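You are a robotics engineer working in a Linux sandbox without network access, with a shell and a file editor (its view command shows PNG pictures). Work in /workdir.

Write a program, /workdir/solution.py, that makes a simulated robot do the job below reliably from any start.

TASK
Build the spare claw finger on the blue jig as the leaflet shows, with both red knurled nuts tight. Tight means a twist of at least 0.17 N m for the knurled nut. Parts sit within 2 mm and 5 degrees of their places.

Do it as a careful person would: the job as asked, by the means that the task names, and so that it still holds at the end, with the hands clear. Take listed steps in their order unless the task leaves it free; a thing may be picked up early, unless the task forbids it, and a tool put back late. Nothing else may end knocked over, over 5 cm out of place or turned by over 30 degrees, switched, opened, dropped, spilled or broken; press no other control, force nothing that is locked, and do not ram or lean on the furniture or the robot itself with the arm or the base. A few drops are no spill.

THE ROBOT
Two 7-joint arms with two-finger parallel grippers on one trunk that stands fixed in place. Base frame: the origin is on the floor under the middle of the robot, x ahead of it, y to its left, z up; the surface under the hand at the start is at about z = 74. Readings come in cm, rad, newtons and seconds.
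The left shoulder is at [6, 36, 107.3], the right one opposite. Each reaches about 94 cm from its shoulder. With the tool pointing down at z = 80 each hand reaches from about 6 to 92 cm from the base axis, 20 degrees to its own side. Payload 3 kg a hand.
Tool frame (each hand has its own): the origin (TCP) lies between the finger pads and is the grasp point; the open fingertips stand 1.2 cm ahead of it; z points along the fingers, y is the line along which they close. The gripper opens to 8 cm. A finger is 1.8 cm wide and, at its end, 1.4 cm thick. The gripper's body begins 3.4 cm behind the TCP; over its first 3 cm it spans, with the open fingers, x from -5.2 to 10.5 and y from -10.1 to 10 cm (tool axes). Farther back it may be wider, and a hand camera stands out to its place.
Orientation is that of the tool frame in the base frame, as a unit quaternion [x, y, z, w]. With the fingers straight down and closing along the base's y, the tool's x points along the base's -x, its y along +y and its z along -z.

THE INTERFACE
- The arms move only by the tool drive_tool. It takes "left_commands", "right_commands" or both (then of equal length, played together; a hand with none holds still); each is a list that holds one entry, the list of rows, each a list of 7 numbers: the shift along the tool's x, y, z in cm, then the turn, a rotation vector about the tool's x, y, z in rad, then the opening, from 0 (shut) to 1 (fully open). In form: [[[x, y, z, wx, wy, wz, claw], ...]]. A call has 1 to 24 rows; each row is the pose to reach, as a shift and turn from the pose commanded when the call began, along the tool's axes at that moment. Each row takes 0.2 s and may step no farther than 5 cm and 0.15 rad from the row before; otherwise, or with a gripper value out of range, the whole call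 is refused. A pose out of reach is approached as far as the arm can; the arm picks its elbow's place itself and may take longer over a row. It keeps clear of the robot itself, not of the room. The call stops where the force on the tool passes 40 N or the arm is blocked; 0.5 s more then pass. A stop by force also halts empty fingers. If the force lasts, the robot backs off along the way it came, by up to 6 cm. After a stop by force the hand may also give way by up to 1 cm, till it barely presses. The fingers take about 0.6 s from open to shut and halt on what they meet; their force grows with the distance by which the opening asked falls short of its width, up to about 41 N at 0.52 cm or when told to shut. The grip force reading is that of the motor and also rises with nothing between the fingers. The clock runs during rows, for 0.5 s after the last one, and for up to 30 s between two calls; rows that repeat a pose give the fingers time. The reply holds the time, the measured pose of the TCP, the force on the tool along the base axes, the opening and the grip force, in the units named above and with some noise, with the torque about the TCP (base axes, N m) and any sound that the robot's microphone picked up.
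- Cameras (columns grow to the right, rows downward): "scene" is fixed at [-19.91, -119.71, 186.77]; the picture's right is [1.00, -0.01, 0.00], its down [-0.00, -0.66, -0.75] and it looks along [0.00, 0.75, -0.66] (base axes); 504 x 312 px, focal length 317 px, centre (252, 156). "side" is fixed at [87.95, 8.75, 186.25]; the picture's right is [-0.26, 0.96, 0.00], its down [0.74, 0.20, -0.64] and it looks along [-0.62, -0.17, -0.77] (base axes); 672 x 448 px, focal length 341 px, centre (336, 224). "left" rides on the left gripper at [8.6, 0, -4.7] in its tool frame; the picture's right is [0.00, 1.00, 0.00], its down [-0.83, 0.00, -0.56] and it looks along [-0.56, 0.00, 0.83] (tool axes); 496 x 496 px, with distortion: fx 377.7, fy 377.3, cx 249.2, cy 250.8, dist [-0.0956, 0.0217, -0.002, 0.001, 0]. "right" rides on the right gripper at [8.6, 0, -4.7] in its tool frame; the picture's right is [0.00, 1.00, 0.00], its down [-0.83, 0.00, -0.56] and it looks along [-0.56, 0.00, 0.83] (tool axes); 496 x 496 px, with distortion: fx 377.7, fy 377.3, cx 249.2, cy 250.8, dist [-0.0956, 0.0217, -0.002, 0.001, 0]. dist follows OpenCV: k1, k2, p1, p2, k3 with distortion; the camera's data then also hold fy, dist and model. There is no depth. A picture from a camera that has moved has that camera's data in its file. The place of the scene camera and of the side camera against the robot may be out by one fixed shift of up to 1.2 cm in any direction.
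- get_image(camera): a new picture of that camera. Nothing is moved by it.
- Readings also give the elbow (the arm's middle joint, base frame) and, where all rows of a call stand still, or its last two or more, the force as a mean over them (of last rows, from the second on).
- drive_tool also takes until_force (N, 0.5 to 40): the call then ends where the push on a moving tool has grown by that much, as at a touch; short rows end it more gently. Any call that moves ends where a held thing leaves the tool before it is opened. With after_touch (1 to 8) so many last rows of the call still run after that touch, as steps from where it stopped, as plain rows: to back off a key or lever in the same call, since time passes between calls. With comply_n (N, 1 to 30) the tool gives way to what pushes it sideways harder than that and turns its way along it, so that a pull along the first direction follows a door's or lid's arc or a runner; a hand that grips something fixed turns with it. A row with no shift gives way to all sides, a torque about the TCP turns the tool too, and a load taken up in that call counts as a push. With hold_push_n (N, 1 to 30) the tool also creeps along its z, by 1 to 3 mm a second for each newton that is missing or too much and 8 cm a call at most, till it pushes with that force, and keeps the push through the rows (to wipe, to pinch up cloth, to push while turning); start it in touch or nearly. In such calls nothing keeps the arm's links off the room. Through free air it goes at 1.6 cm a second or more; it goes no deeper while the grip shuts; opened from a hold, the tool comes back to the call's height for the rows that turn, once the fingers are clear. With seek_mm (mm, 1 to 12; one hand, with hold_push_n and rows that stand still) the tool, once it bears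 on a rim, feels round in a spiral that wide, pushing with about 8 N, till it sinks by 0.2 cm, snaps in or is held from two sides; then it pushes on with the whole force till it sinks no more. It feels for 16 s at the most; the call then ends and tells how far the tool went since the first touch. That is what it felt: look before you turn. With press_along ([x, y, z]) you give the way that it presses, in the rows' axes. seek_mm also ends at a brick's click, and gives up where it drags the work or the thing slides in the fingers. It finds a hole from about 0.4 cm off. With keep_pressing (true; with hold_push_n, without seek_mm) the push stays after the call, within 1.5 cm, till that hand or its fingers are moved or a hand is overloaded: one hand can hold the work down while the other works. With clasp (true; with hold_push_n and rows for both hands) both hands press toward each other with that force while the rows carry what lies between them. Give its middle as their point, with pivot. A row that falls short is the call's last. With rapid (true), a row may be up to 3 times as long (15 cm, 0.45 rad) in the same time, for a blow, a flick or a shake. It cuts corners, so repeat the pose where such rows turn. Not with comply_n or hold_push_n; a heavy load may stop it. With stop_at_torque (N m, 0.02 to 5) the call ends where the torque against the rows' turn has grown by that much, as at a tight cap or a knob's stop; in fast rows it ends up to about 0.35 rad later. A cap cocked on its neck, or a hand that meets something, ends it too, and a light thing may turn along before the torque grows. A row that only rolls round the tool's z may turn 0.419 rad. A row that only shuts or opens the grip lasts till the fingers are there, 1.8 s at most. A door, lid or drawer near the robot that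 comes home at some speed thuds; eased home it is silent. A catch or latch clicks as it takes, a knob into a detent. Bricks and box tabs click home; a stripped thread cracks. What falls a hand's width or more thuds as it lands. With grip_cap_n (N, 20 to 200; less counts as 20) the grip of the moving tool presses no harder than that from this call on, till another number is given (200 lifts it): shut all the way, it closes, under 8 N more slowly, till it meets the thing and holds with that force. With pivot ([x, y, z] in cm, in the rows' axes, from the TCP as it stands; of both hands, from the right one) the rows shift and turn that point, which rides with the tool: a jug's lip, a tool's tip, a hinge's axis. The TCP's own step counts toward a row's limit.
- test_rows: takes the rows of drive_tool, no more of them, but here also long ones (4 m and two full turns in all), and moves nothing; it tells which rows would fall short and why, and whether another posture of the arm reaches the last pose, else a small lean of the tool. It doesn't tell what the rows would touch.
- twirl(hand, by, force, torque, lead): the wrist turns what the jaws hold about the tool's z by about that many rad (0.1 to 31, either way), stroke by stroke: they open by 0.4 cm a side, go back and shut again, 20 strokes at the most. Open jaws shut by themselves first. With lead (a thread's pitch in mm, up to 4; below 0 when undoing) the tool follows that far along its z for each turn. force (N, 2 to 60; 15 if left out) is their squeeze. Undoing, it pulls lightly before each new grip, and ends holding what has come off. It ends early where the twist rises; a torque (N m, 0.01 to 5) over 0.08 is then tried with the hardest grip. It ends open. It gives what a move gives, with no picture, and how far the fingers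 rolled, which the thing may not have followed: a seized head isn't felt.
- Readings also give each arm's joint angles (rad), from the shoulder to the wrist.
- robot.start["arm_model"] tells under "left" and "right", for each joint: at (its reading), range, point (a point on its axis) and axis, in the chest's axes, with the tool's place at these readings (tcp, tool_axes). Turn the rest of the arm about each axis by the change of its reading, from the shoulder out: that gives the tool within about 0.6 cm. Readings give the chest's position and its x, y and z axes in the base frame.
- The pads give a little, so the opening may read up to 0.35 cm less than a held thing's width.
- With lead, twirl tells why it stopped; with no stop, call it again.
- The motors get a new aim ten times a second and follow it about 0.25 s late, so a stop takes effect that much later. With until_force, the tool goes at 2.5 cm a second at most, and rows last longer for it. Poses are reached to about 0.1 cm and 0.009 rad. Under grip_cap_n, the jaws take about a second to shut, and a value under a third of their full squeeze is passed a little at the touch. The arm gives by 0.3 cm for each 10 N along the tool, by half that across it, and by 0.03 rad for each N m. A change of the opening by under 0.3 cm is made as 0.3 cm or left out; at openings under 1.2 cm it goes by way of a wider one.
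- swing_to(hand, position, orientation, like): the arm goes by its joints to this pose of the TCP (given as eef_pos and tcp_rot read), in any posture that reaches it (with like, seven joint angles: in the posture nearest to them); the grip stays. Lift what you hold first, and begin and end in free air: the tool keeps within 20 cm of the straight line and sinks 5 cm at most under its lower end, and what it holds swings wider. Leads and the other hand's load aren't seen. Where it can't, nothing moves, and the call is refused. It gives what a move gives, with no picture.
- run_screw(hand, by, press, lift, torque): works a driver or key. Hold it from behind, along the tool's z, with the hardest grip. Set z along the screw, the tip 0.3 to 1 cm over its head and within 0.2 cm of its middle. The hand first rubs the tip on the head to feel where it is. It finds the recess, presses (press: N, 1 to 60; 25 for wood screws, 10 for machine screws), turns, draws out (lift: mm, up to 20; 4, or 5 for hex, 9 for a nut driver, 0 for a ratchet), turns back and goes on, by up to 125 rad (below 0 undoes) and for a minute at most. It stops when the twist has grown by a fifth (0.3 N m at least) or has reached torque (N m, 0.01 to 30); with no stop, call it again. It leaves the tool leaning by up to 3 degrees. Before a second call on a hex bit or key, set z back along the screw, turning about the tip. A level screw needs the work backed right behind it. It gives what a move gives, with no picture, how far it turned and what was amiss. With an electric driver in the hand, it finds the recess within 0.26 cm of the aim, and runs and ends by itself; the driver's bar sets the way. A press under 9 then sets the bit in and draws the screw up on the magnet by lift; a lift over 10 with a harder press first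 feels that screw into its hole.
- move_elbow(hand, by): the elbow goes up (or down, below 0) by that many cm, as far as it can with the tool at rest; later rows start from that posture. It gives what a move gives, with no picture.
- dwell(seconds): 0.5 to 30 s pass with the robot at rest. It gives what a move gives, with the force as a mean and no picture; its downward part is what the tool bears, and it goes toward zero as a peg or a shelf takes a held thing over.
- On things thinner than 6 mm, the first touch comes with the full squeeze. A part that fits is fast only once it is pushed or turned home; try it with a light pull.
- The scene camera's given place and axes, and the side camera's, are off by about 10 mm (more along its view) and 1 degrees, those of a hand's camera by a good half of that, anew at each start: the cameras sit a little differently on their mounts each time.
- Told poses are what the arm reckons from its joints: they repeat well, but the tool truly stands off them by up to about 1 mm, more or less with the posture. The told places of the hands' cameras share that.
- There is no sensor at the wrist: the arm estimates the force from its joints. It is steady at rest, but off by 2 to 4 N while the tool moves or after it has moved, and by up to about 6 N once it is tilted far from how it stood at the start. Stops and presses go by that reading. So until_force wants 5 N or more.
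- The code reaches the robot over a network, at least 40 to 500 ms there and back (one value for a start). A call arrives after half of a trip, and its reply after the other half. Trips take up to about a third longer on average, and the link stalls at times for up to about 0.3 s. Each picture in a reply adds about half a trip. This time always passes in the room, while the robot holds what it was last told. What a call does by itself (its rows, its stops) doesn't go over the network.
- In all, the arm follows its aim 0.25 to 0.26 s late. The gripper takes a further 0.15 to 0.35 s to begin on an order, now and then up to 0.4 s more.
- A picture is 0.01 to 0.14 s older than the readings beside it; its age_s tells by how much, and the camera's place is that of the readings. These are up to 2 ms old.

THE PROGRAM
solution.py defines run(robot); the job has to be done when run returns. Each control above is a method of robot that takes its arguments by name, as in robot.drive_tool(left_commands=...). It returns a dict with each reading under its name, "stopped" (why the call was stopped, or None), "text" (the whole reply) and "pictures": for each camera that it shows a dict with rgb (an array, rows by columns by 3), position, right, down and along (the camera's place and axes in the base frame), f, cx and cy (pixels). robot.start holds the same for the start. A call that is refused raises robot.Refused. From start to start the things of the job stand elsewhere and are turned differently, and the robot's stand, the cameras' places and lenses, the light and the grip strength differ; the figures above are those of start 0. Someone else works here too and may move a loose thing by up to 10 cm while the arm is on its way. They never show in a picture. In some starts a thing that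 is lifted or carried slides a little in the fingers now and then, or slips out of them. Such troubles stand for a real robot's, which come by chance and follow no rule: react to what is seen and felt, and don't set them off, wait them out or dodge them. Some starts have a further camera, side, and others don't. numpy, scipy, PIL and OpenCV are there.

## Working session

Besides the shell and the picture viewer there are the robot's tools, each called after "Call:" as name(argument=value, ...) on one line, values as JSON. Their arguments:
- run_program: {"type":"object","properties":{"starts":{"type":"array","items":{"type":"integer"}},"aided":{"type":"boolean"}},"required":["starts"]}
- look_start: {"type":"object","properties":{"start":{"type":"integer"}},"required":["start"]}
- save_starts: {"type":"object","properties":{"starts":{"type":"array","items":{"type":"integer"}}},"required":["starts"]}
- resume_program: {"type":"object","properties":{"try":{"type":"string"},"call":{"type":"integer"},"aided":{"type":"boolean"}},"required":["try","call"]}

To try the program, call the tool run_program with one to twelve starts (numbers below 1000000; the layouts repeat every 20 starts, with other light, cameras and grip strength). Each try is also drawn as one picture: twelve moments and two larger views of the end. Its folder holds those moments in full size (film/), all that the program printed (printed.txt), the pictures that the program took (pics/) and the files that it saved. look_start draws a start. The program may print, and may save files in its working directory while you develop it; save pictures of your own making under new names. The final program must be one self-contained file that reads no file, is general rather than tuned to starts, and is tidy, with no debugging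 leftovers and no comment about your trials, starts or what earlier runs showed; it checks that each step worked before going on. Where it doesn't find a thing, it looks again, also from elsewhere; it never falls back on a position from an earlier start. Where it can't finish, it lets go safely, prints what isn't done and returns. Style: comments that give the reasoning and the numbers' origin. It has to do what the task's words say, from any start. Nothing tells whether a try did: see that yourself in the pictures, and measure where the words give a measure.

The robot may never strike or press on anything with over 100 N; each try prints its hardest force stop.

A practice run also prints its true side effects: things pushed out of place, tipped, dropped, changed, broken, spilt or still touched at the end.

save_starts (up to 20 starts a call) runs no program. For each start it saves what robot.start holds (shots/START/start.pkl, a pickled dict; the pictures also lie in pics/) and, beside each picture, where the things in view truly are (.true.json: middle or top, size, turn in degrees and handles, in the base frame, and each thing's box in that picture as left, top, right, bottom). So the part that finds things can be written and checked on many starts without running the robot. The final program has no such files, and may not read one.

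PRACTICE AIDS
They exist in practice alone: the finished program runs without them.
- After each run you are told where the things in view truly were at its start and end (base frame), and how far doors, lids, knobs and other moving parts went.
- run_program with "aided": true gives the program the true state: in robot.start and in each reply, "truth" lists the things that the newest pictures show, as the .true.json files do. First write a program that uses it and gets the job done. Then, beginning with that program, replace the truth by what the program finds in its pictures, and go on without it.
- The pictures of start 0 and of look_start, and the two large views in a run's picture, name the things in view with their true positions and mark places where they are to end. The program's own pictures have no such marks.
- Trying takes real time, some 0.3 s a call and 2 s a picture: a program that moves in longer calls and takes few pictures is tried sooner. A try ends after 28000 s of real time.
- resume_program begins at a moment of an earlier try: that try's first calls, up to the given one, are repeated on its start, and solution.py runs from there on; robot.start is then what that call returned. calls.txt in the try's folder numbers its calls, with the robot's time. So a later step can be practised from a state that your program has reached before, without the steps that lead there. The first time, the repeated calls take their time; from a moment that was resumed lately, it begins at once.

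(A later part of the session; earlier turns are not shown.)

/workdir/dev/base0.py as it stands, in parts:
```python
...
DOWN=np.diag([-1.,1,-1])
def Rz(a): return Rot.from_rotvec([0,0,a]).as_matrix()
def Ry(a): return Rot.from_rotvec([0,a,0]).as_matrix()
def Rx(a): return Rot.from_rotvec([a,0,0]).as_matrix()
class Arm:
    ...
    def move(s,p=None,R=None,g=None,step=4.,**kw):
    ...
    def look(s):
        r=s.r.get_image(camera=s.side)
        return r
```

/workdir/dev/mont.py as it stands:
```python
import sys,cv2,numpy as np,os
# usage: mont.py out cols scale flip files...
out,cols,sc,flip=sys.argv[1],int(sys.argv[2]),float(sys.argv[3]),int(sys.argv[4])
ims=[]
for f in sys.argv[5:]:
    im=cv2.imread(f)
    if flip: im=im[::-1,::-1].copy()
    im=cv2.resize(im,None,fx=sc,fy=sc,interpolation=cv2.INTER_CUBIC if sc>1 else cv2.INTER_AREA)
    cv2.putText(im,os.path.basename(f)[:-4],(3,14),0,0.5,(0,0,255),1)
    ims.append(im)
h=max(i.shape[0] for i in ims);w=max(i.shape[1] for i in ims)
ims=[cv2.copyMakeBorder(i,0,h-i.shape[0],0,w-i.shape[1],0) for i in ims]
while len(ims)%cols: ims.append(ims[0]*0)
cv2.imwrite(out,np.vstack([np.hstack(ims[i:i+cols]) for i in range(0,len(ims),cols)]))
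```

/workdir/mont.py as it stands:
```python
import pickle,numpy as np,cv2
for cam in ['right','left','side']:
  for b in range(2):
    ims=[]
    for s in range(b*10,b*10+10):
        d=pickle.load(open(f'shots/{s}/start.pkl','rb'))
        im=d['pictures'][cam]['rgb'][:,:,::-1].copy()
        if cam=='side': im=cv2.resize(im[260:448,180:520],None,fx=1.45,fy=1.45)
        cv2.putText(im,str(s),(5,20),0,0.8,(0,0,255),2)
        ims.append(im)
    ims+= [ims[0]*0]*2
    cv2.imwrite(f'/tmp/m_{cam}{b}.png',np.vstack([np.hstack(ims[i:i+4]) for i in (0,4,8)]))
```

Call:
run_program(starts=[3])

```text
start 3: the program ran to its end; ended at 45 s after 26 calls; force stops 0; side effects: none; picture: runs/003_start3/film.png
truly, at the start (base frame, cm): hex bolt middle [67.0, -16.9, 74.4], turned -91.0 degrees; finger plate middle [54.8, 29.8, 76.3], turned -98.0 degrees; black spacer middle [44.4, -31.3, 75.0], turned -66.0 degrees; hex bolt middle [67.1, -25.8, 74.4], turned 165.0 degrees; finger plate middle [63.2, 28.7, 76.3], turned -98.0 degrees; black spacer middle [47.8, -33.0, 75.0], turned -77.0 degrees; pivot bushing middle [46.7, -14.4, 76.5], turned 7.0 degrees; grip roller middle [58.6, -23.7, 76.4], turned -13.0 degrees; knurled nut middle [47.0, -26.7, 75.8], turned 142.0 degrees; knurled nut middle [50.8, -18.6, 75.8], turned -143.0 degrees; plate board middle [59.1, 28.8, 75.0], turned -98.0 degrees; finger jig middle [58.5, 2.0, 75.2], turned -90.0 degrees; bolt board middle [55.5, -22.5, 75.1], turned -90.0 degrees; claw finger leaflet middle [91.1, 1.2, 87.3], turned -80.0 degrees; team t-shirt middle [83.5, 40.8, 76.6], its own corners (two of the hem, then the upper outer ends) [[89.0, 43.1, 74.6], [86.4, 38.5, 74.2], [82.6, 44.2,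 74.1], [83.6, 26.2, 74.7]], the middle of its top edge [79.5, 37.0, 74.2], 20% lying open
truly, at the end (base frame, cm): finger plate middle [54.8, 29.8, 76.3], turned -98.0 degrees; black spacer middle [44.4, -31.3, 75.0], turned -66.0 degrees; finger plate middle [63.2, 28.7, 76.3], turned -98.0 degrees; black spacer middle [47.8, -33.0, 75.0], turned -77.0 degrees; pivot bushing middle [46.7, -14.4, 76.5], turned 7.0 degrees; grip roller middle [58.6, -23.7, 76.4], turned -13.0 degrees; knurled nut middle [47.0, -26.7, 75.8], turned 142.0 degrees; knurled nut middle [50.8, -18.6, 75.8], turned -143.0 degrees; bolt board middle [55.5, -22.5, 75.1], turned -90.0 degrees; finger jig middle [58.5, 2.0, 75.2], turned -90.0 degrees; plate board middle [59.1, 28.8, 75.0], turned -98.0 degrees
left move [ 48.  22. 102.] -> [47.97, 21.99, 101.98] None [] 1.7
right move [ 50. -12. 100.] -> [50.0, -11.96, 100.0] None [] 3.9
left move [ 50.  22. 100.] -> [50.02, 21.99, 100.02] None [] 7.5
left move [ 50.     9.6  109.04] -> [49.97, 9.58, 109.07] None [] 10.3
right move [ 50. -12. 100.] -> [49.99, -11.99, 100.01] None [] 14.2
right move [ 50. -12. 100.] -> [50.01, -12.04, 100.03] None [] 16.9
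right move [ 50. -12. 100.] -> [49.98, -12.01, 100.04] None [] 21.9
right move [ 50. -12. 100.] -> [49.97, -11.96, 100.06] None [] 25.8
left move [ 50.    -0.23 103.32] -> [50.01, -0.24, 103.33] None [] 27.6
right move [ 50. -12. 100.] -> [50.02, -11.99, 100.07] None [] 30.2
right move [ 50. -12. 100.] -> [50.06, -12.02, 100.02] None [] 33.1
right move [ 50. -12. 100.] -> [50.06, -12.02, 100.03] None [] 36.6
right move [ 50. -12. 100.] -> [50.06, -12.01, 100.03] None [] 40.0
right move [ 50. -12. 100.] -> [50.03, -12.06, 100.02] None [] 44.6
```

```bash
cd /workdir; cd runs/003_start3/pics; ls *.png;  python3 ../../../dev/mont.py /tmp/a.png 4 1 1 $(ls *.png | grep -v 000_)
```

```text
000_left.png
000_right.png
000_scene.png
000_side.png
006_left.png
009_left.png
011_left.png
014_left.png
018_left.png
020_left.png
023_left.png
025_left.png
026_right.png
029_left.png
030_right.png
032_left.png
```

View /tmp/a.png

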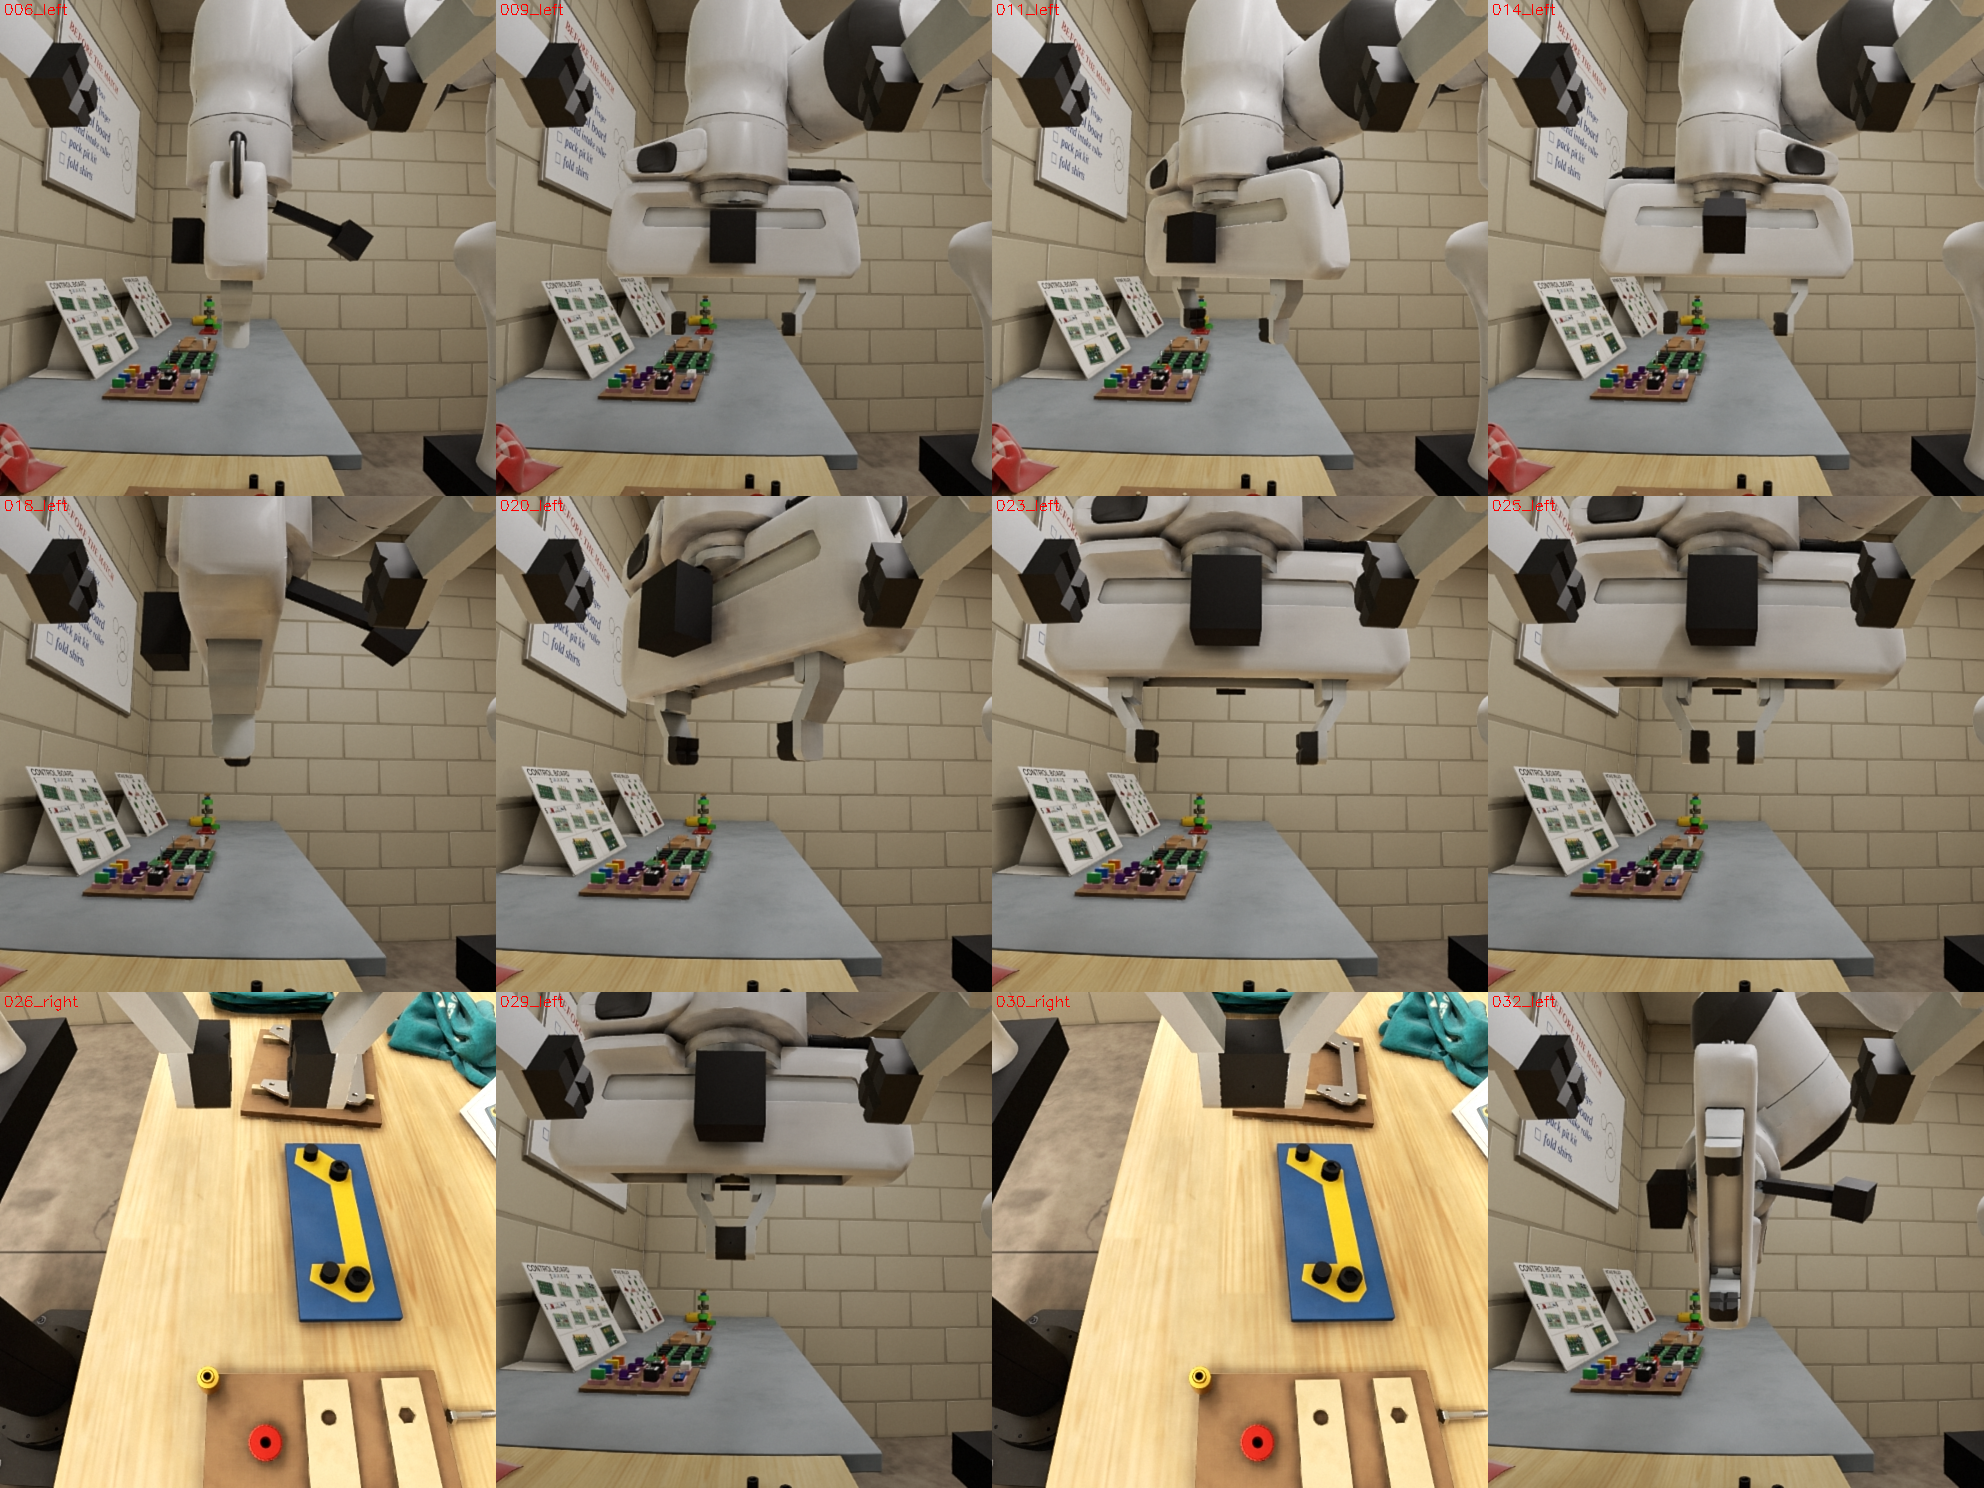

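```bash
cd /workdir; python3 - <<'E'
import pickle,numpy as np
from scipy.spatial.transform import Rotation as Rot
for s in range(20):
    d=pickle.load(open(f'shots/{s}/start.pkl','rb'))
    o=[]
    for h in ('left','right'):
        p=d['pictures'][h]; A=np.array(d['arm_model'][h]['tool_axes']).T
        C=np.array([p['right'],p['down'],p['along']]).T
        o.append(f"{(A.T@(p['position']-np.array(d[h+'_eef_pos']))).round(2)} {(A.T@C)[:,2].round(4)} f={p['f']} c={p['cx']},{p['cy']} k={p['dist'][0]} {p['rgb'].shape[:2]}")
    print(s,*o)
E
cat dev/base0.py > solution.py; cat >> solution.py <<'E'
CAMP=np.array([8.6,0,-4.7]); CAMR=np.array([[0,1,0],[-0.827,0,-0.562],[-0.562,0,0.827]]).T
def run(robot):
    log=[]
    L=Arm(robot,'left');R=Arm(robot,'right')
    L.move([45,40,102])
    J=np.array([58.5,2,75.5])
    def view(A,T,yaw,pitch,dist,roll=0):
        Rm=Rz(yaw)@Ry(pitch)@Rx(roll)@DOWN
        a=Rm@CAMR[:,2]
        c=T-a*dist
        p=c-Rm@CAMP
        A.move(p,Rm); r=A.look(); log.append((A.side,A.last,r))
    R.move([55,-5,98])
    for yaw,pitch,dist,roll in [(0,0,27,0),(0,.6,24,0),(0,.9,24,0),(0,.6,22,.4),(0,.6,22,-.4),(.8,.3,23,0),(1.57,0,26,0),(1.57,.6,24,0),(.8,0,25,0),(-.8,.3,23,0),(-1.57,0,26,0),(-1.57,.6,24,0),(-2.4,.3,24,0),(-1,0,24,0)]:
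        view(R,J,yaw,pitch,dist,roll)
    for T in ([60.5,-6.1,76.4],[60.5,8,76.4]):
        view(R,np.array(T),0,.9,15.5,0)
    R.move([55,0,85],DOWN)
    for i in range(3):
        r=robot.dwell(seconds=0.5);print(r['right_eef_pos'],r['right_tcp_rot'],r['right_contact_force'],r.get('right_mean force'))
    for d in [.02,.02,.02,.02,.02,.05,.05,-.02,-.02,-.02,-.05,-.05,.1,-.1]:
        R.move(R.p+[d,d,0],hold=0)
    pickle.dump(log,open('log.pkl','wb'))
E
```

```text
0 [ 8.57 -0.05 -4.78] [-5.621e-01 -2.000e-04  8.270e-01] f=377.7 c=249.2,250.8 k=-0.0956 (496, 496) [ 8.55 -0.01 -4.73] [-5.623e-01 -2.000e-04  8.269e-01] f=377.7 c=249.2,250.8 k=-0.0956 (496, 496)
1 [ 8.55 -0.   -4.75] [-5.625e-01 -2.000e-04  8.269e-01] f=377.7 c=249.2,250.8 k=-0.0956 (496, 496) [ 8.55 -0.03 -4.72] [-5.625e-01  1.000e-04  8.269e-01] f=377.7 c=249.2,250.8 k=-0.0956 (496, 496)
2 [ 8.51  0.01 -4.76] [-5.631e-01 -1.000e-04  8.265e-01] f=377.7 c=249.2,250.8 k=-0.0956 (496, 496) [ 8.56  0.02 -4.75] [-5.629e-01  1.000e-04  8.265e-01] f=377.7 c=249.2,250.8 k=-0.0956 (496, 496)
3 [ 8.62  0.02 -4.78] [-0.5634  0.0012  0.8261] f=377.7 c=249.2,250.8 k=-0.0956 (496, 496) [ 8.64  0.01 -4.73] [-0.5634  0.0012  0.8261] f=377.7 c=249.2,250.8 k=-0.0956 (496, 496)
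4 [ 8.55 -0.   -4.76] [-0.5635 -0.0013  0.8262] f=377.7 c=249.2,250.8 k=-0.0956 (496, 496) [ 8.54 -0.02 -4.71] [-0.5636 -0.0013  0.826 ] f=377.7 c=249.2,250.8 k=-0.0956 (496, 496)
5 [ 8.61 -0.02 -4.78] [-5.615e-01  2.000e-04  8.275e-01] f=377.7 c=249.2,250.8 k=-0.0956 (496, 496) [ 8.58 -0.05 -4.72] [-5.612e-01 -1.000e-04  8.277e-01] f=377.7 c=249.2,250.8 k=-0.0956 (496, 496)
6 [ 8.57 -0.04 -4.78] [-5.636e-01  2.000e-04  8.261e-01] f=377.7 c=249.2,250.8 k=-0.0956 (496, 496) [ 8.58 -0.04 -4.73] [-0.5637  0.      0.8259] f=377.7 c=249.2,250.8 k=-0.0956 (496, 496)
7 [ 8.59 -0.   -4.75] [-0.5624  0.0025  0.8268] f=377.7 c=249.2,250.8 k=-0.0956 (496, 496) [ 8.59 -0.02 -4.72] [-0.5624  0.0026  0.827 ] f=377.7 c=249.2,250.8 k=-0.0956 (496, 496)
8 [ 8.58  0.04 -4.77] [-5.613e-01 -5.000e-04  8.276e-01] f=377.7 c=249.2,250.8 k=-0.0956 (496, 496) [ 8.58  0.04 -4.73] [-5.612e-01 -3.000e-04  8.276e-01] f=377.7 c=249.2,250.8 k=-0.0956 (496, 496)
9 [ 8.59  0.05 -4.75] [-0.5625 -0.001   0.8268] f=377.7 c=249.2,250.8 k=-0.0956 (496, 496) [ 8.6   0.03 -4.72] [-5.629e-01 -8.000e-04  8.266e-01] f=377.7 c=249.2,250.8 k=-0.0956 (496, 496)
10 [ 8.59 -0.07 -4.79] [-0.5621  0.0013  0.8271] f=377.7 c=249.2,250.8 k=-0.0956 (496, 496) [ 8.54 -0.01 -4.75] [-0.5624  0.0013  0.827 ] f=377.7 c=249.2,250.8 k=-0.0956 (496, 496)
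11 [ 8.59  0.07 -4.78] [-5.618e-01  2.000e-04  8.272e-01] f=377.7 c=249.2,250.8 k=-0.0956 (496, 496) [ 8.62  0.05 -4.72] [-5.617e-01  3.000e-04  8.274e-01] f=377.7 c=249.2,250.8 k=-0.0956 (496, 496)
12 [ 8.62 -0.02 -4.79] [-5.624e-01  6.000e-04  8.268e-01] f=377.7 c=249.2,250.8 k=-0.0956 (496, 496) [ 8.59 -0.02 -4.72] [-5.626e-01  8.000e-04  8.269e-01] f=377.7 c=249.2,250.8 k=-0.0956 (496, 496)
13 [ 8.55  0.01 -4.75] [-0.5621  0.0019  0.8271] f=377.7 c=249.2,250.8 k=-0.0956 (496, 496) [ 8.54  0.01 -4.75] [-0.5621  0.0021  0.8271] f=377.7 c=249.2,250.8 k=-0.0956 (496, 496)
14 [ 8.59  0.04 -4.73] [-0.5637 -0.0014  0.826 ] f=377.7 c=249.2,250.8 k=-0.0956 (496, 496) [ 8.62  0.02 -4.73] [-0.5636 -0.0011  0.826 ] f=377.7 c=249.2,250.8 k=-0.0956 (496, 496)
15 [ 8.55  0.04 -4.76] [-5.627e-01  1.000e-04  8.267e-01] f=377.7 c=249.2,250.8 k=-0.0956 (496, 496) [ 8.55 -0.01 -4.72] [-5.630e-01  1.000e-04  8.266e-01] f=377.7 c=249.2,250.8 k=-0.0956 (496, 496)
16 [ 8.56 -0.07 -4.78] [-5.625e-01  6.000e-04  8.267e-01] f=377.7 c=249.2,250.8 k=-0.0956 (496, 496) [ 8.52  0.   -4.71] [-5.628e-01  6.000e-04  8.265e-01] f=377.7 c=249.2,250.8 k=-0.0956 (496, 496)
17 [ 8.58 -0.07 -4.76] [-5.636e-01 -6.000e-04  8.261e-01] f=377.7 c=249.2,250.8 k=-0.0956 (496, 496) [ 8.57 -0.03 -4.71] [-5.634e-01 -3.000e-04  8.262e-01] f=377.7 c=249.2,250.8 k=-0.0956 (496, 496)
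18 [ 8.53  0.02 -4.78] [-0.5626 -0.0027  0.8268] f=377.7 c=249.2,250.8 k=-0.0956 (496, 496) [ 8.56  0.01 -4.72] [-0.5628 -0.0026  0.8266] f=377.7 c=249.2,250.8 k=-0.0956 (496, 496)
19 [ 8.56 -0.03 -4.76] [-0.5608  0.0013  0.828 ] f=377.7 c=249.2,250.8 k=-0.0956 (496, 496) [ 8.55 -0.06 -4.71] [-0.5609  0.0012  0.8279] f=377.7 c=249.2,250.8 k=-0.0956 (496, 496)
```

Call:
run_program(starts=[3])

```text
start 3: the program ran to its end; ended at 71 s after 52 calls; force stops 0; side effects: none; picture: runs/004_start3/film.png
truly, at the start (base frame, cm): hex bolt middle [67.0, -16.9, 74.4], turned -91.0 degrees; finger plate middle [54.8, 29.8, 76.3], turned -98.0 degrees; black spacer middle [44.4, -31.3, 75.0], turned -66.0 degrees; hex bolt middle [67.1, -25.8, 74.4], turned 165.0 degrees; finger plate middle [63.2, 28.7, 76.3], turned -98.0 degrees; black spacer middle [47.8, -33.0, 75.0], turned -77.0 degrees; pivot bushing middle [46.7, -14.4, 76.5], turned 7.0 degrees; grip roller middle [58.6, -23.7, 76.4], turned -13.0 degrees; knurled nut middle [47.0, -26.7, 75.8], turned 142.0 degrees; knurled nut middle [50.8, -18.6, 75.8], turned -143.0 degrees; plate board middle [59.1, 28.8, 75.0], turned -98.0 degrees; finger jig middle [58.5, 2.0, 75.2], turned -90.0 degrees; bolt board middle [55.5, -22.5, 75.1], turned -90.0 degrees; claw finger leaflet middle [91.1, 1.2, 87.3], turned -80.0 degrees; team t-shirt middle [83.5, 40.8, 76.6], its own corners (two of the hem, then the upper outer ends) [[89.0, 43.1, 74.6], [86.4, 38.5, 74.2], [82.6, 44.2, 74.1], [83.6, 26.2, 74.7]], the middle of its top edge [79.5, 37.0, 74.2], 20% lying open
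truly, at the end (base frame, cm): hex bolt middle [67.0, -16.9, 74.4], turned -91.0 degrees; finger plate middle [54.8, 29.8, 76.3], turned -98.0 degrees; hex bolt middle [67.1, -25.8, 74.4], turned 165.0 degrees; finger plate middle [63.2, 28.7, 76.3], turned -98.0 degrees; pivot bushing middle [46.7, -14.4, 76.5], turned 7.0 degrees; grip roller middle [58.6, -23.7, 76.4], turned -13.0 degrees; knurled nut middle [47.0, -26.7, 75.8], turned 142.0 degrees; knurled nut middle [50.8, -18.6, 75.8], turned -143.0 degrees; finger jig middle [58.5, 2.0, 75.2], turned -90.0 degrees; bolt board middle [55.5, -22.5, 75.1], turned -90.0 degrees; folded team t-shirt middle [53.9, 57.7, 77.1], turned -89.0 degrees; plate board middle [59.1, 28.8, 75.0], turned -98.0 degrees; folded team t-shirt middle [54.8, 58.2, 75.0], turned -91.0 degrees; claw finger leaflet middle [91.1, 1.2, 87.3], turned -80.0 degrees; towel middle [86.2, -31.3, 76.4], its own corners [[91.4, -32.1, 74.1], [94.2, -24.0, 76.4], [90.7, -24.7, 76.6], [75.8, -37.6, 74.1]], 22% lying open
ght move [55. -5. 98.] -> [55.01, -4.97, 98.04] None [] 5.3
right move [51.93  2.   93.13] -> [51.95, 1.97, 93.17] None [] 7.1
right move [63.02  2.   90.76] -> [63.0, 1.99, 90.78] None [] 9.8
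right move [67.33  2.   88.75] -> [63.48, 1.97, 90.55] None [] 11.3
right move [62.41 -3.25 87.88] -> [58.91, -3.31, 88.47] None [] 13.9
right move [62.41  7.25 87.88] -> [58.89, 7.2, 88.42] None [] 16.7
right move [58.57  2.07 90.46] -> [54.49, 2.05, 89.9] None [] 19.5
right move [58.5  -4.01 92.3 ] -> [53.97, -4.03, 91.64] None [] 22.2
right move [58.5   6.52 90.76] -> [54.46, 6.53, 90.22] None [] 24.8
right move [54.7  -1.91 91.48] -> [50.56, -1.99, 89.86] None [] 27.7
right move [58.57  1.93 90.46] -> [54.57, 1.91, 89.92] None [] 31.7
right move [58.5   8.01 92.3 ] -> [53.96, 8.01, 91.66] None [] 34.7
right move [58.5  -2.52 90.76] -> [54.46, -2.54, 90.22] None [] 37.3
right move [58.64  2.13 91.42] -> [54.41, 2.05, 90.86] None [] 40.5
right move [55.86  6.11 90.65] -> [51.82, 5.94, 89.32] None [] 44.2
right move [66.79 -6.1  81.53] -> [65.01, -6.07, 83.45] None [] 47.8
right move [66.79  8.   81.53] -> [64.94, -0.95, 83.54] None [] 49.6
right move [55.  0. 85.] -> [52.72, -9.12, 83.66] None [] 52.9
[52.72, -9.11, 83.66] [-0.007, 0.991, 0.003, 0.136] [0.8, 0.7, 1.6] [0.79, 0.74, 1.53]
[52.72, -9.11, 83.66] [-0.007, 0.991, 0.003, 0.136] [0.8, 0.8, 1.6] [0.79, 0.74, 1.54]
[52.72, -9.11, 83.66] [-0.007, 0.991, 0.003, 0.136] [0.8, 0.8, 1.5] [0.79, 0.75, 1.55]
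right move [5.502e+01 2.000e-02 8.500e+01] -> [52.72, -9.11, 83.66] None [] 57.8
right move [5.504e+01 4.000e-02 8.500e+01] -> [52.72, -9.11, 83.66] None [] 58.8
right move [5.506e+01 6.000e-02 8.500e+01] -> [52.72, -9.11, 83.66] None [] 59.8
right move [5.508e+01 8.000e-02 8.500e+01] -> [52.83, -9.11, 83.66] None [] 60.8
right move [55.1  0.1 85. ] -> [52.82, -8.99, 83.66] None [] 61.8
right move [55.15  0.15 85.  ] -> [52.82, -8.99, 83.66] None [] 62.7
right move [55.2  0.2 85. ] -> [52.92, -8.91, 83.65] None [] 63.7
right move [55.18  0.18 85.  ] -> [52.92, -8.9, 83.66] None [] 64.7
right move [55.16  0.16 85.  ] -> [52.92, -9.02, 83.66] None [] 65.7
right move [55.14  0.14 85.  ] -> [52.84, -9.0, 83.65] None [] 66.6
right move [55.09  0.09 85.  ] -> [52.84, -9.0, 83.64] None [] 67.6
right move [5.504e+01 4.000e-02 8.500e+01] -> [52.73, -9.1, 83.67] None [] 68.5
right move [55.14  0.14 85.  ] -> [52.84, -9.0, 83.66] None [] 69.5
right move [5.504e+01 4.000e-02 8.500e+01] -> [52.75, -9.09, 83.65] None [] 70.5
```

```bash
cd /workdir; cd runs/004_start3/pics;  python3 ../../../dev/mont.py /tmp/a.png 4 0.9 0 $(ls *.png | grep -v 000_)
```

```text
(no output)
```

View /tmp/a.png

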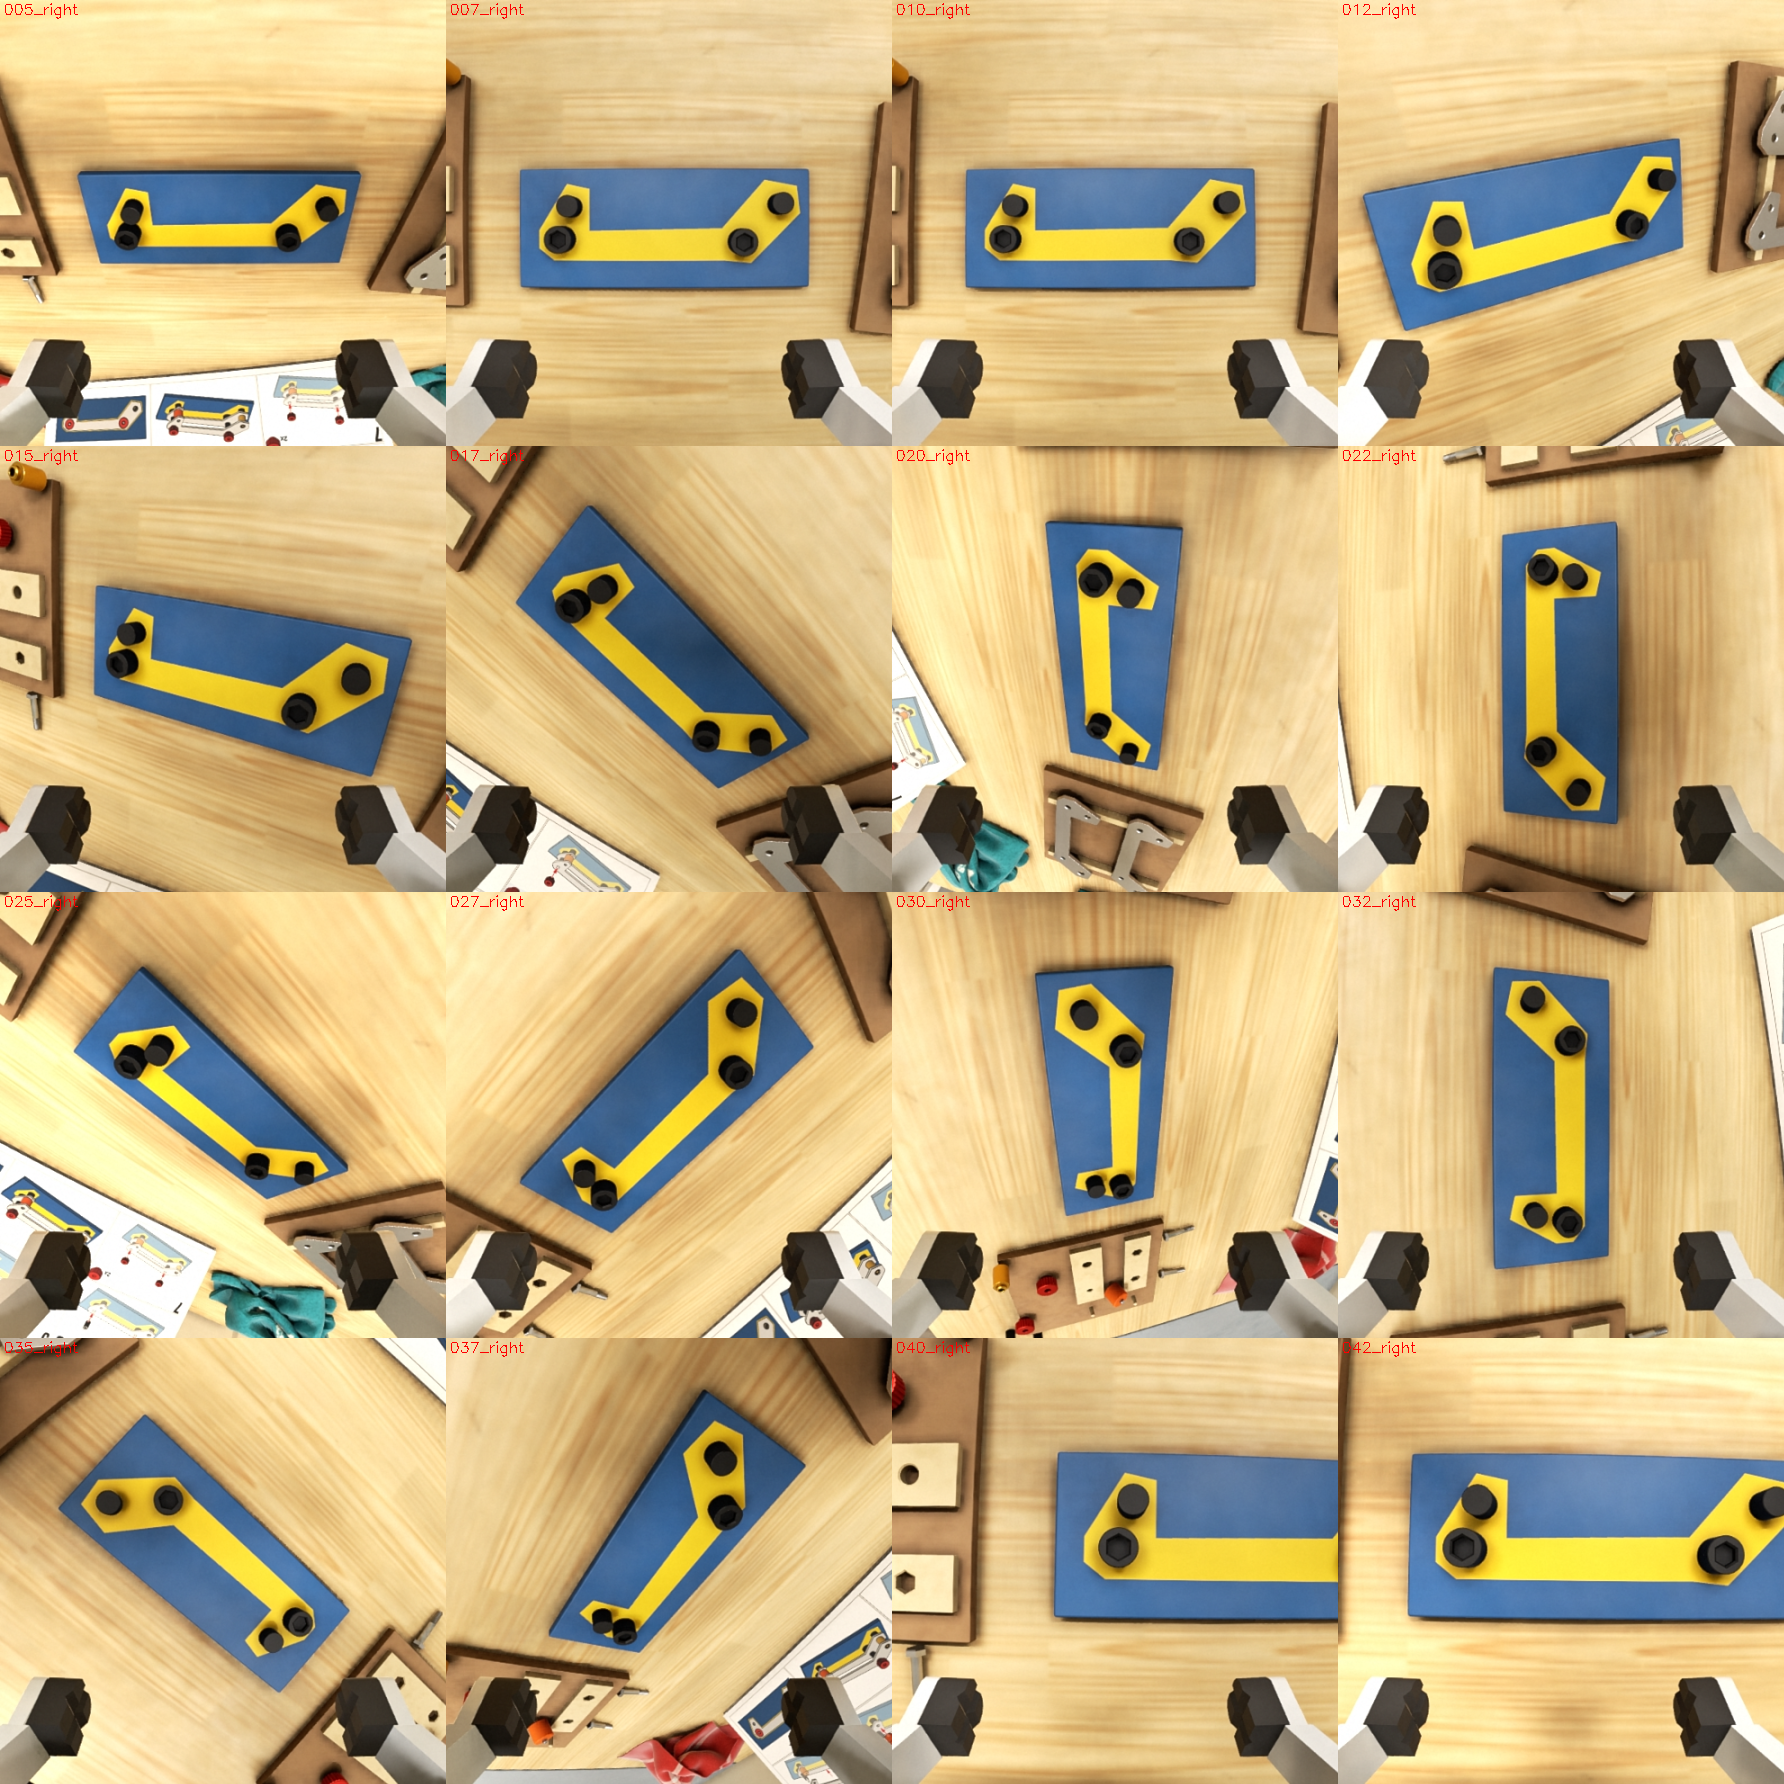

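```bash
cd /workdir; cat > dev/t1.py <<'E'
import pickle,numpy as np
from scipy.spatial.transform import Rotation as Rot
np.set_printoptions(suppress=True,linewidth=200)
log=pickle.load(open('runs/004_start3/log.pkl','rb'))
st=pickle.load(open('shots/3/start.pkl','rb'))
m=st['arm_model']['right']
print(st['chest axes'],st['chest position'],m['tool_axes'],st['right_tcp_rot'])
def fk(q):
    R=np.eye(3);t=np.zeros(3)
    for a,p,ax,qq in zip(m['at'],m['point'],m['axis'],q):
        r=Rot.from_rotvec(np.array(ax)/np.linalg.norm(ax)*(qq-a)).as_matrix()
        t=t+R@(p-r@p);R=R@r
    return R@m['tcp']+t+st['chest position'],R@np.array(m['tool_axes']).T
for s,a,r in log:
    p=r['pictures'][s];A=Rot.from_quat(a[s+'_tcp_rot']).as_matrix()
    C=np.array([p['right'],p['down'],p['along']]).T
    f,Rf=fk(a[s+'_joint angles'])
    print((A.T@(p['position']-np.array(a[s+'_eef_pos']))).round(2),(A.T@C)[:,2].round(4),(A.T@C)[:,0].round(4),(f-a[s+'_eef_pos']).round(2),Rot.from_matrix(Rf.T@A).as_rotvec().round(4),a[s+'_joint angles'],p['age_s'])
print(log[2][1]['text'])
E
python3 dev/t1.py; python3 -c "
import pickle
for s in (7,18): 
    d=pickle.load(open(f'shots/{s}/start.pkl','rb'));print(d['chest axes'],d['arm_model']['right']['tool_axes'],d['right_tcp_rot'],d['pictures']['right']['right'])"
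```

```text
[[1.0, 0.0004, 0.0], [-0.0004, 1.0, 0.0], [0.0, 0.0, 1.0]] [-0.0, 0.0, 107.29] [[-1.0, 0.0008, -0.0002], [0.0008, 1.0, 0.0001], [0.0002, 0.0001, -1.0]] [0.0, 1.0, 0.0, 0.0]
[ 8.61 -0.01 -4.74] [-0.5636  0.0009  0.826 ] [ 0.0011  1.     -0.0004] [-0.02 -0.02 -0.02] [-0.0006 -0.0003 -0.0004] [0.349, 0.333, 0.356, 2.03, -0.159, 0.805, 0.798] 0.041
[ 8.62  0.01 -4.7 ] [-0.564  -0.0005  0.8258] [0.001  1.     0.0013] [-0.   -0.07 -0.02] [-0.0011 -0.0001 -0.0013] [0.342, 1.094, 0.346, 0.792, 0.014, 1.798, 0.588] 0.042
[ 8.61  0.02 -4.73] [-0.5639 -0.0001  0.826 ] [0.0019 1.     0.0014] [ 0.02 -0.02 -0.05] [ 0.0005  0.0004 -0.0003] [0.387, 1.255, 0.342, 0.497, 0.012, 1.95, 0.592] 0.028
[ 8.57  0.01 -4.72] [-0.5612  0.001   0.8276] [0.0028 1.     0.0008] [0.03 0.04 0.04] [ 0.001  -0.0016 -0.    ] [-0.035, 0.593, 0.529, 1.855, 0.274, 0.895, 0.321] 0.036
[ 8.61 -0.02 -4.75] [-0.5638  0.0017  0.8258] [ 0.002   1.     -0.0007] [ 0.01 -0.03  0.  ] [ 0.0009 -0.0001  0.0014] [0.593, 1.063, 0.253, 0.862, -0.295, 1.745, 0.735] 0.025
[ 8.61  0.06 -4.72] [-0.5639 -0.0017  0.8258] [0.0002 1.0001 0.0021] [-0.03 -0.08 -0.1 ] [-0.0013 -0.0016  0.0001] [0.332, 0.506, 0.417, 1.857, -0.48, 0.979, 0.244] 0.046
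[ 8.56  0.04 -4.76] [-0.5616 -0.0021  0.8273] [-0.      1.      0.0024] [-0.04 -0.05 -0.09] [ 0.0006 -0.0019 -0.0029] [0.084, 0.274, 0.504, 2.25, -0.602, 0.494, -0.497] 0.025
[ 8.57  0.12 -4.67] [-0.562  -0.0016  0.8271] [0.0012 1.     0.0028] [-0.01  0.01 -0.03] [-0.0005  0.001  -0.0009] [0.574, 0.716, 0.389, 1.52, -0.799, 1.429, -0.244] 0.039
[ 8.57  0.08 -4.75] [-0.5635  0.0003  0.8261] [0.0013 1.     0.0003] [-0.03 -0.05 -0.09] [ 0.0003 -0.0011 -0.0007] [0.257, 0.264, 0.387, 2.299, -0.614, 0.45, 0.361] 0.025
[ 8.61 -0.02 -4.72] [-0.563   0.0018  0.8265] [ 0.0028  1.     -0.0003] [ 0.   -0.02 -0.  ] [ 0.0004 -0.0002  0.0002] [0.284, 0.396, 0.365, 2.1, 0.007, 0.504, 1.375] 0.042
[ 8.58 -0.05 -4.72] [-0.562   0.0022  0.8272] [ 0.0029  1.0001 -0.0007] [ 0.08 -0.1  -0.05] [-0.0009  0.0001 -0.0011] [1.593, 0.63, -0.873, 1.958, 0.468, 0.611, 2.077] 0.02
[ 8.6  -0.04 -4.73] [-0.5615  0.0008  0.8275] [0.0021 1.     0.0005] [-0.1   0.07 -0.09] [-0.0024  0.0001  0.0015] [0.997, 0.316, -0.384, 2.234, 1.525, 0.428, 0.759] 0.042
[ 8.55 -0.02 -4.72] [-0.5616  0.0015  0.8275] [ 0.002   1.     -0.0004] [-0.01 -0.03 -0.01] [ 0.0006 -0.0002 -0.0002] [1.946, 0.962, -1.241, 2.154, 1.564, 0.545, 2.08] 0.044
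[ 8.58  0.   -4.73] [-0.5622  0.0008  0.827 ] [-0.      1.     -0.0008] [ 0.04 -0.01 -0.02] [-0.0005  0.0002 -0.0004] [1.916, 0.976, -1.227, 2.019, 1.072, 0.782, 1.138] 0.034
[ 8.6   0.06 -4.73] [-0.5639 -0.0011  0.8258] [-0.0002  1.0001  0.0012] [-0.01  0.05 -0.  ] [-0.0002  0.0005 -0.0007] [0.744, 1.227, -0.74, 0.892, 0.824, 1.857, 0.134] 0.047
[ 8.58 -0.03 -4.71] [-0.562   0.0019  0.8271] [ 0.0014  1.     -0.0013] [-0.03  0.01 -0.04] [ 0.0017 -0.0011 -0.0012] [0.595, 1.414, -0.627, 0.421, 0.845, 1.974, 0.36] 0.027
t: 11.3
left_eef_pos: [45.02, 39.98, 101.99]
left_tcp_rot: [-0.001, 1.0, 0.0, 0.0]
left_contact_force: [0.0, -0.5, 0.3]
left_moment: [0.0, -0.13, 0.0]
left_width: 8.0
left_finger_force: 0.1
left_joint angles: [0.042, -0.415, -0.143, 2.635, -0.073, 0.918, -0.044]
left_elbow: [0.8, 37.38, 139.51]
right_eef_pos: [63.48, 1.97, 90.55]
right_tcp_rot: [0.001, 0.951, 0.001, -0.31]
right_contact_force: [3.3, -0.9, 2.0]
right_moment: [-0.01, 0.21, -0.09]
right_width: 8.0
right_finger_force: 0.1
right_joint angles: [0.387, 1.255, 0.342, 0.497, 0.012, 1.95, 0.592]
right_elbow: [35.0, -21.2, 109.8]
right hand out of reach, approached as far as the arm can: row 1 (row 1: the arm is stretched; short by 1.1 cm and 0.07 rad)
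right joints allow a turn about the tool's z of: [1.571, -4.363]
chest position: [0.01, -0.01, 107.29]
chest axes: [[1.0, -0.0001, -0.0001], [0.0001, 1.0, 0.0001], [0.0001, -0.0001, 1.0]]
[[1.0, 0.0, 0.0], [0.0, 1.0, 0.0], [0.0, 0.0, 1.0]] [[-1.0, 0.0006, 0.0008], [0.0006, 1.0, 0.0003], [-0.0008, 0.0003, -1.0]] [0.0, 1.0, 0.0, 0.0] [5.0e-04 1.0e+00 3.3e-03]
[[1.0, 0.0004, 0.0], [-0.0004, 1.0, 0.0], [0.0, 0.0, 1.0]] [[-1.0, -0.0005, 0.0001], [-0.0005, 1.0, -0.0003], [-0.0001, -0.0003, -1.0]] [-0.001, 1.0, 0.0, 0.0] [ 5.0e-04  1.0e+00 -2.8e-03]
```

```bash
cd /workdir; cat > dev/vis0.py <<'E'
import numpy as np, cv2, pickle
from scipy.spatial.transform import Rotation as Rot
from scipy.optimize import least_squares
np.set_printoptions(suppress=True,linewidth=200,precision=3)
def rv(w): return Rot.from_rotvec(w).as_matrix()
def proj(P,c,R,K):
    q=(P-c)@R; x=q[...,0]/q[...,2];y=q[...,1]/q[...,2];r=x*x+y*y
    fx,fy,cx,cy,k1,k2,p1,p2=K
    s=1+k1*r+k2*r*r
    return np.stack([fx*(x*s+2*p1*x*y+p2*(r+2*x*x))+cx,fy*(y*s+p1*(r+2*y*y)+2*p2*x*y)+cy],-1)
def Kof(p): return np.array([p['f'],p['fy'],p['cx'],p['cy'],*p['dist'][:4]])
def pose(p):
    R=np.array([p['right'],p['down'],p['along']]).T
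    u,_,v=np.linalg.svd(R);return np.array(p['position']),u@v
def samp(img,uv):
    s=uv.shape[:-1]
    m=uv.reshape(-1,uv.shape[-2],2).astype(np.float32)
    o=cv2.remap(img,m[...,0],m[...,1],cv2.INTER_LINEAR,borderMode=cv2.BORDER_REPLICATE)
    return o.reshape(s+img.shape[2:])
def ortho(p,c,R,x0,x1,y0,y1,z,ppc):
    xs=np.arange(x0,x1,1/ppc);ys=np.arange(y0,y1,1/ppc)
    X,Y=np.meshgrid(xs,ys,indexing='ij')
    uv=proj(np.stack([X,Y,X*0+z],-1),c,R,Kof(p)).astype(np.float32)
    return cv2.remap(p['rgb'],uv[...,0],uv[...,1],cv2.INTER_CUBIC)
E
cat > dev/t2.py <<'E'
from vis0 import *
log=pickle.load(open('runs/004_start3/log.pkl','rb'))
p=log[1][2]['pictures']['right'];c,R=pose(p)
o=ortho(p,c,R,58.5-6,58.5+6,2-13,2+13,75,60)
o=o[:,:,::-1].copy()
for x in range(-6,6): cv2.line(o,(0,(x+6)*60),(1560,(x+6)*60),(0,0,255) if x else (0,255,0),1);cv2.putText(o,str(x),(0,(x+6)*60),0,.5,(0,0,0))
for y in range(-13,13): cv2.line(o,((y+13)*60,0),((y+13)*60,720),(0,0,255) if y else (0,255,0),1);cv2.putText(o,str(y),((y+13)*60,12),0,.5,(0,0,0))
cv2.imwrite('/tmp/a.png',o)
E
python3 dev/t2.py
```

```text
(no output)
```

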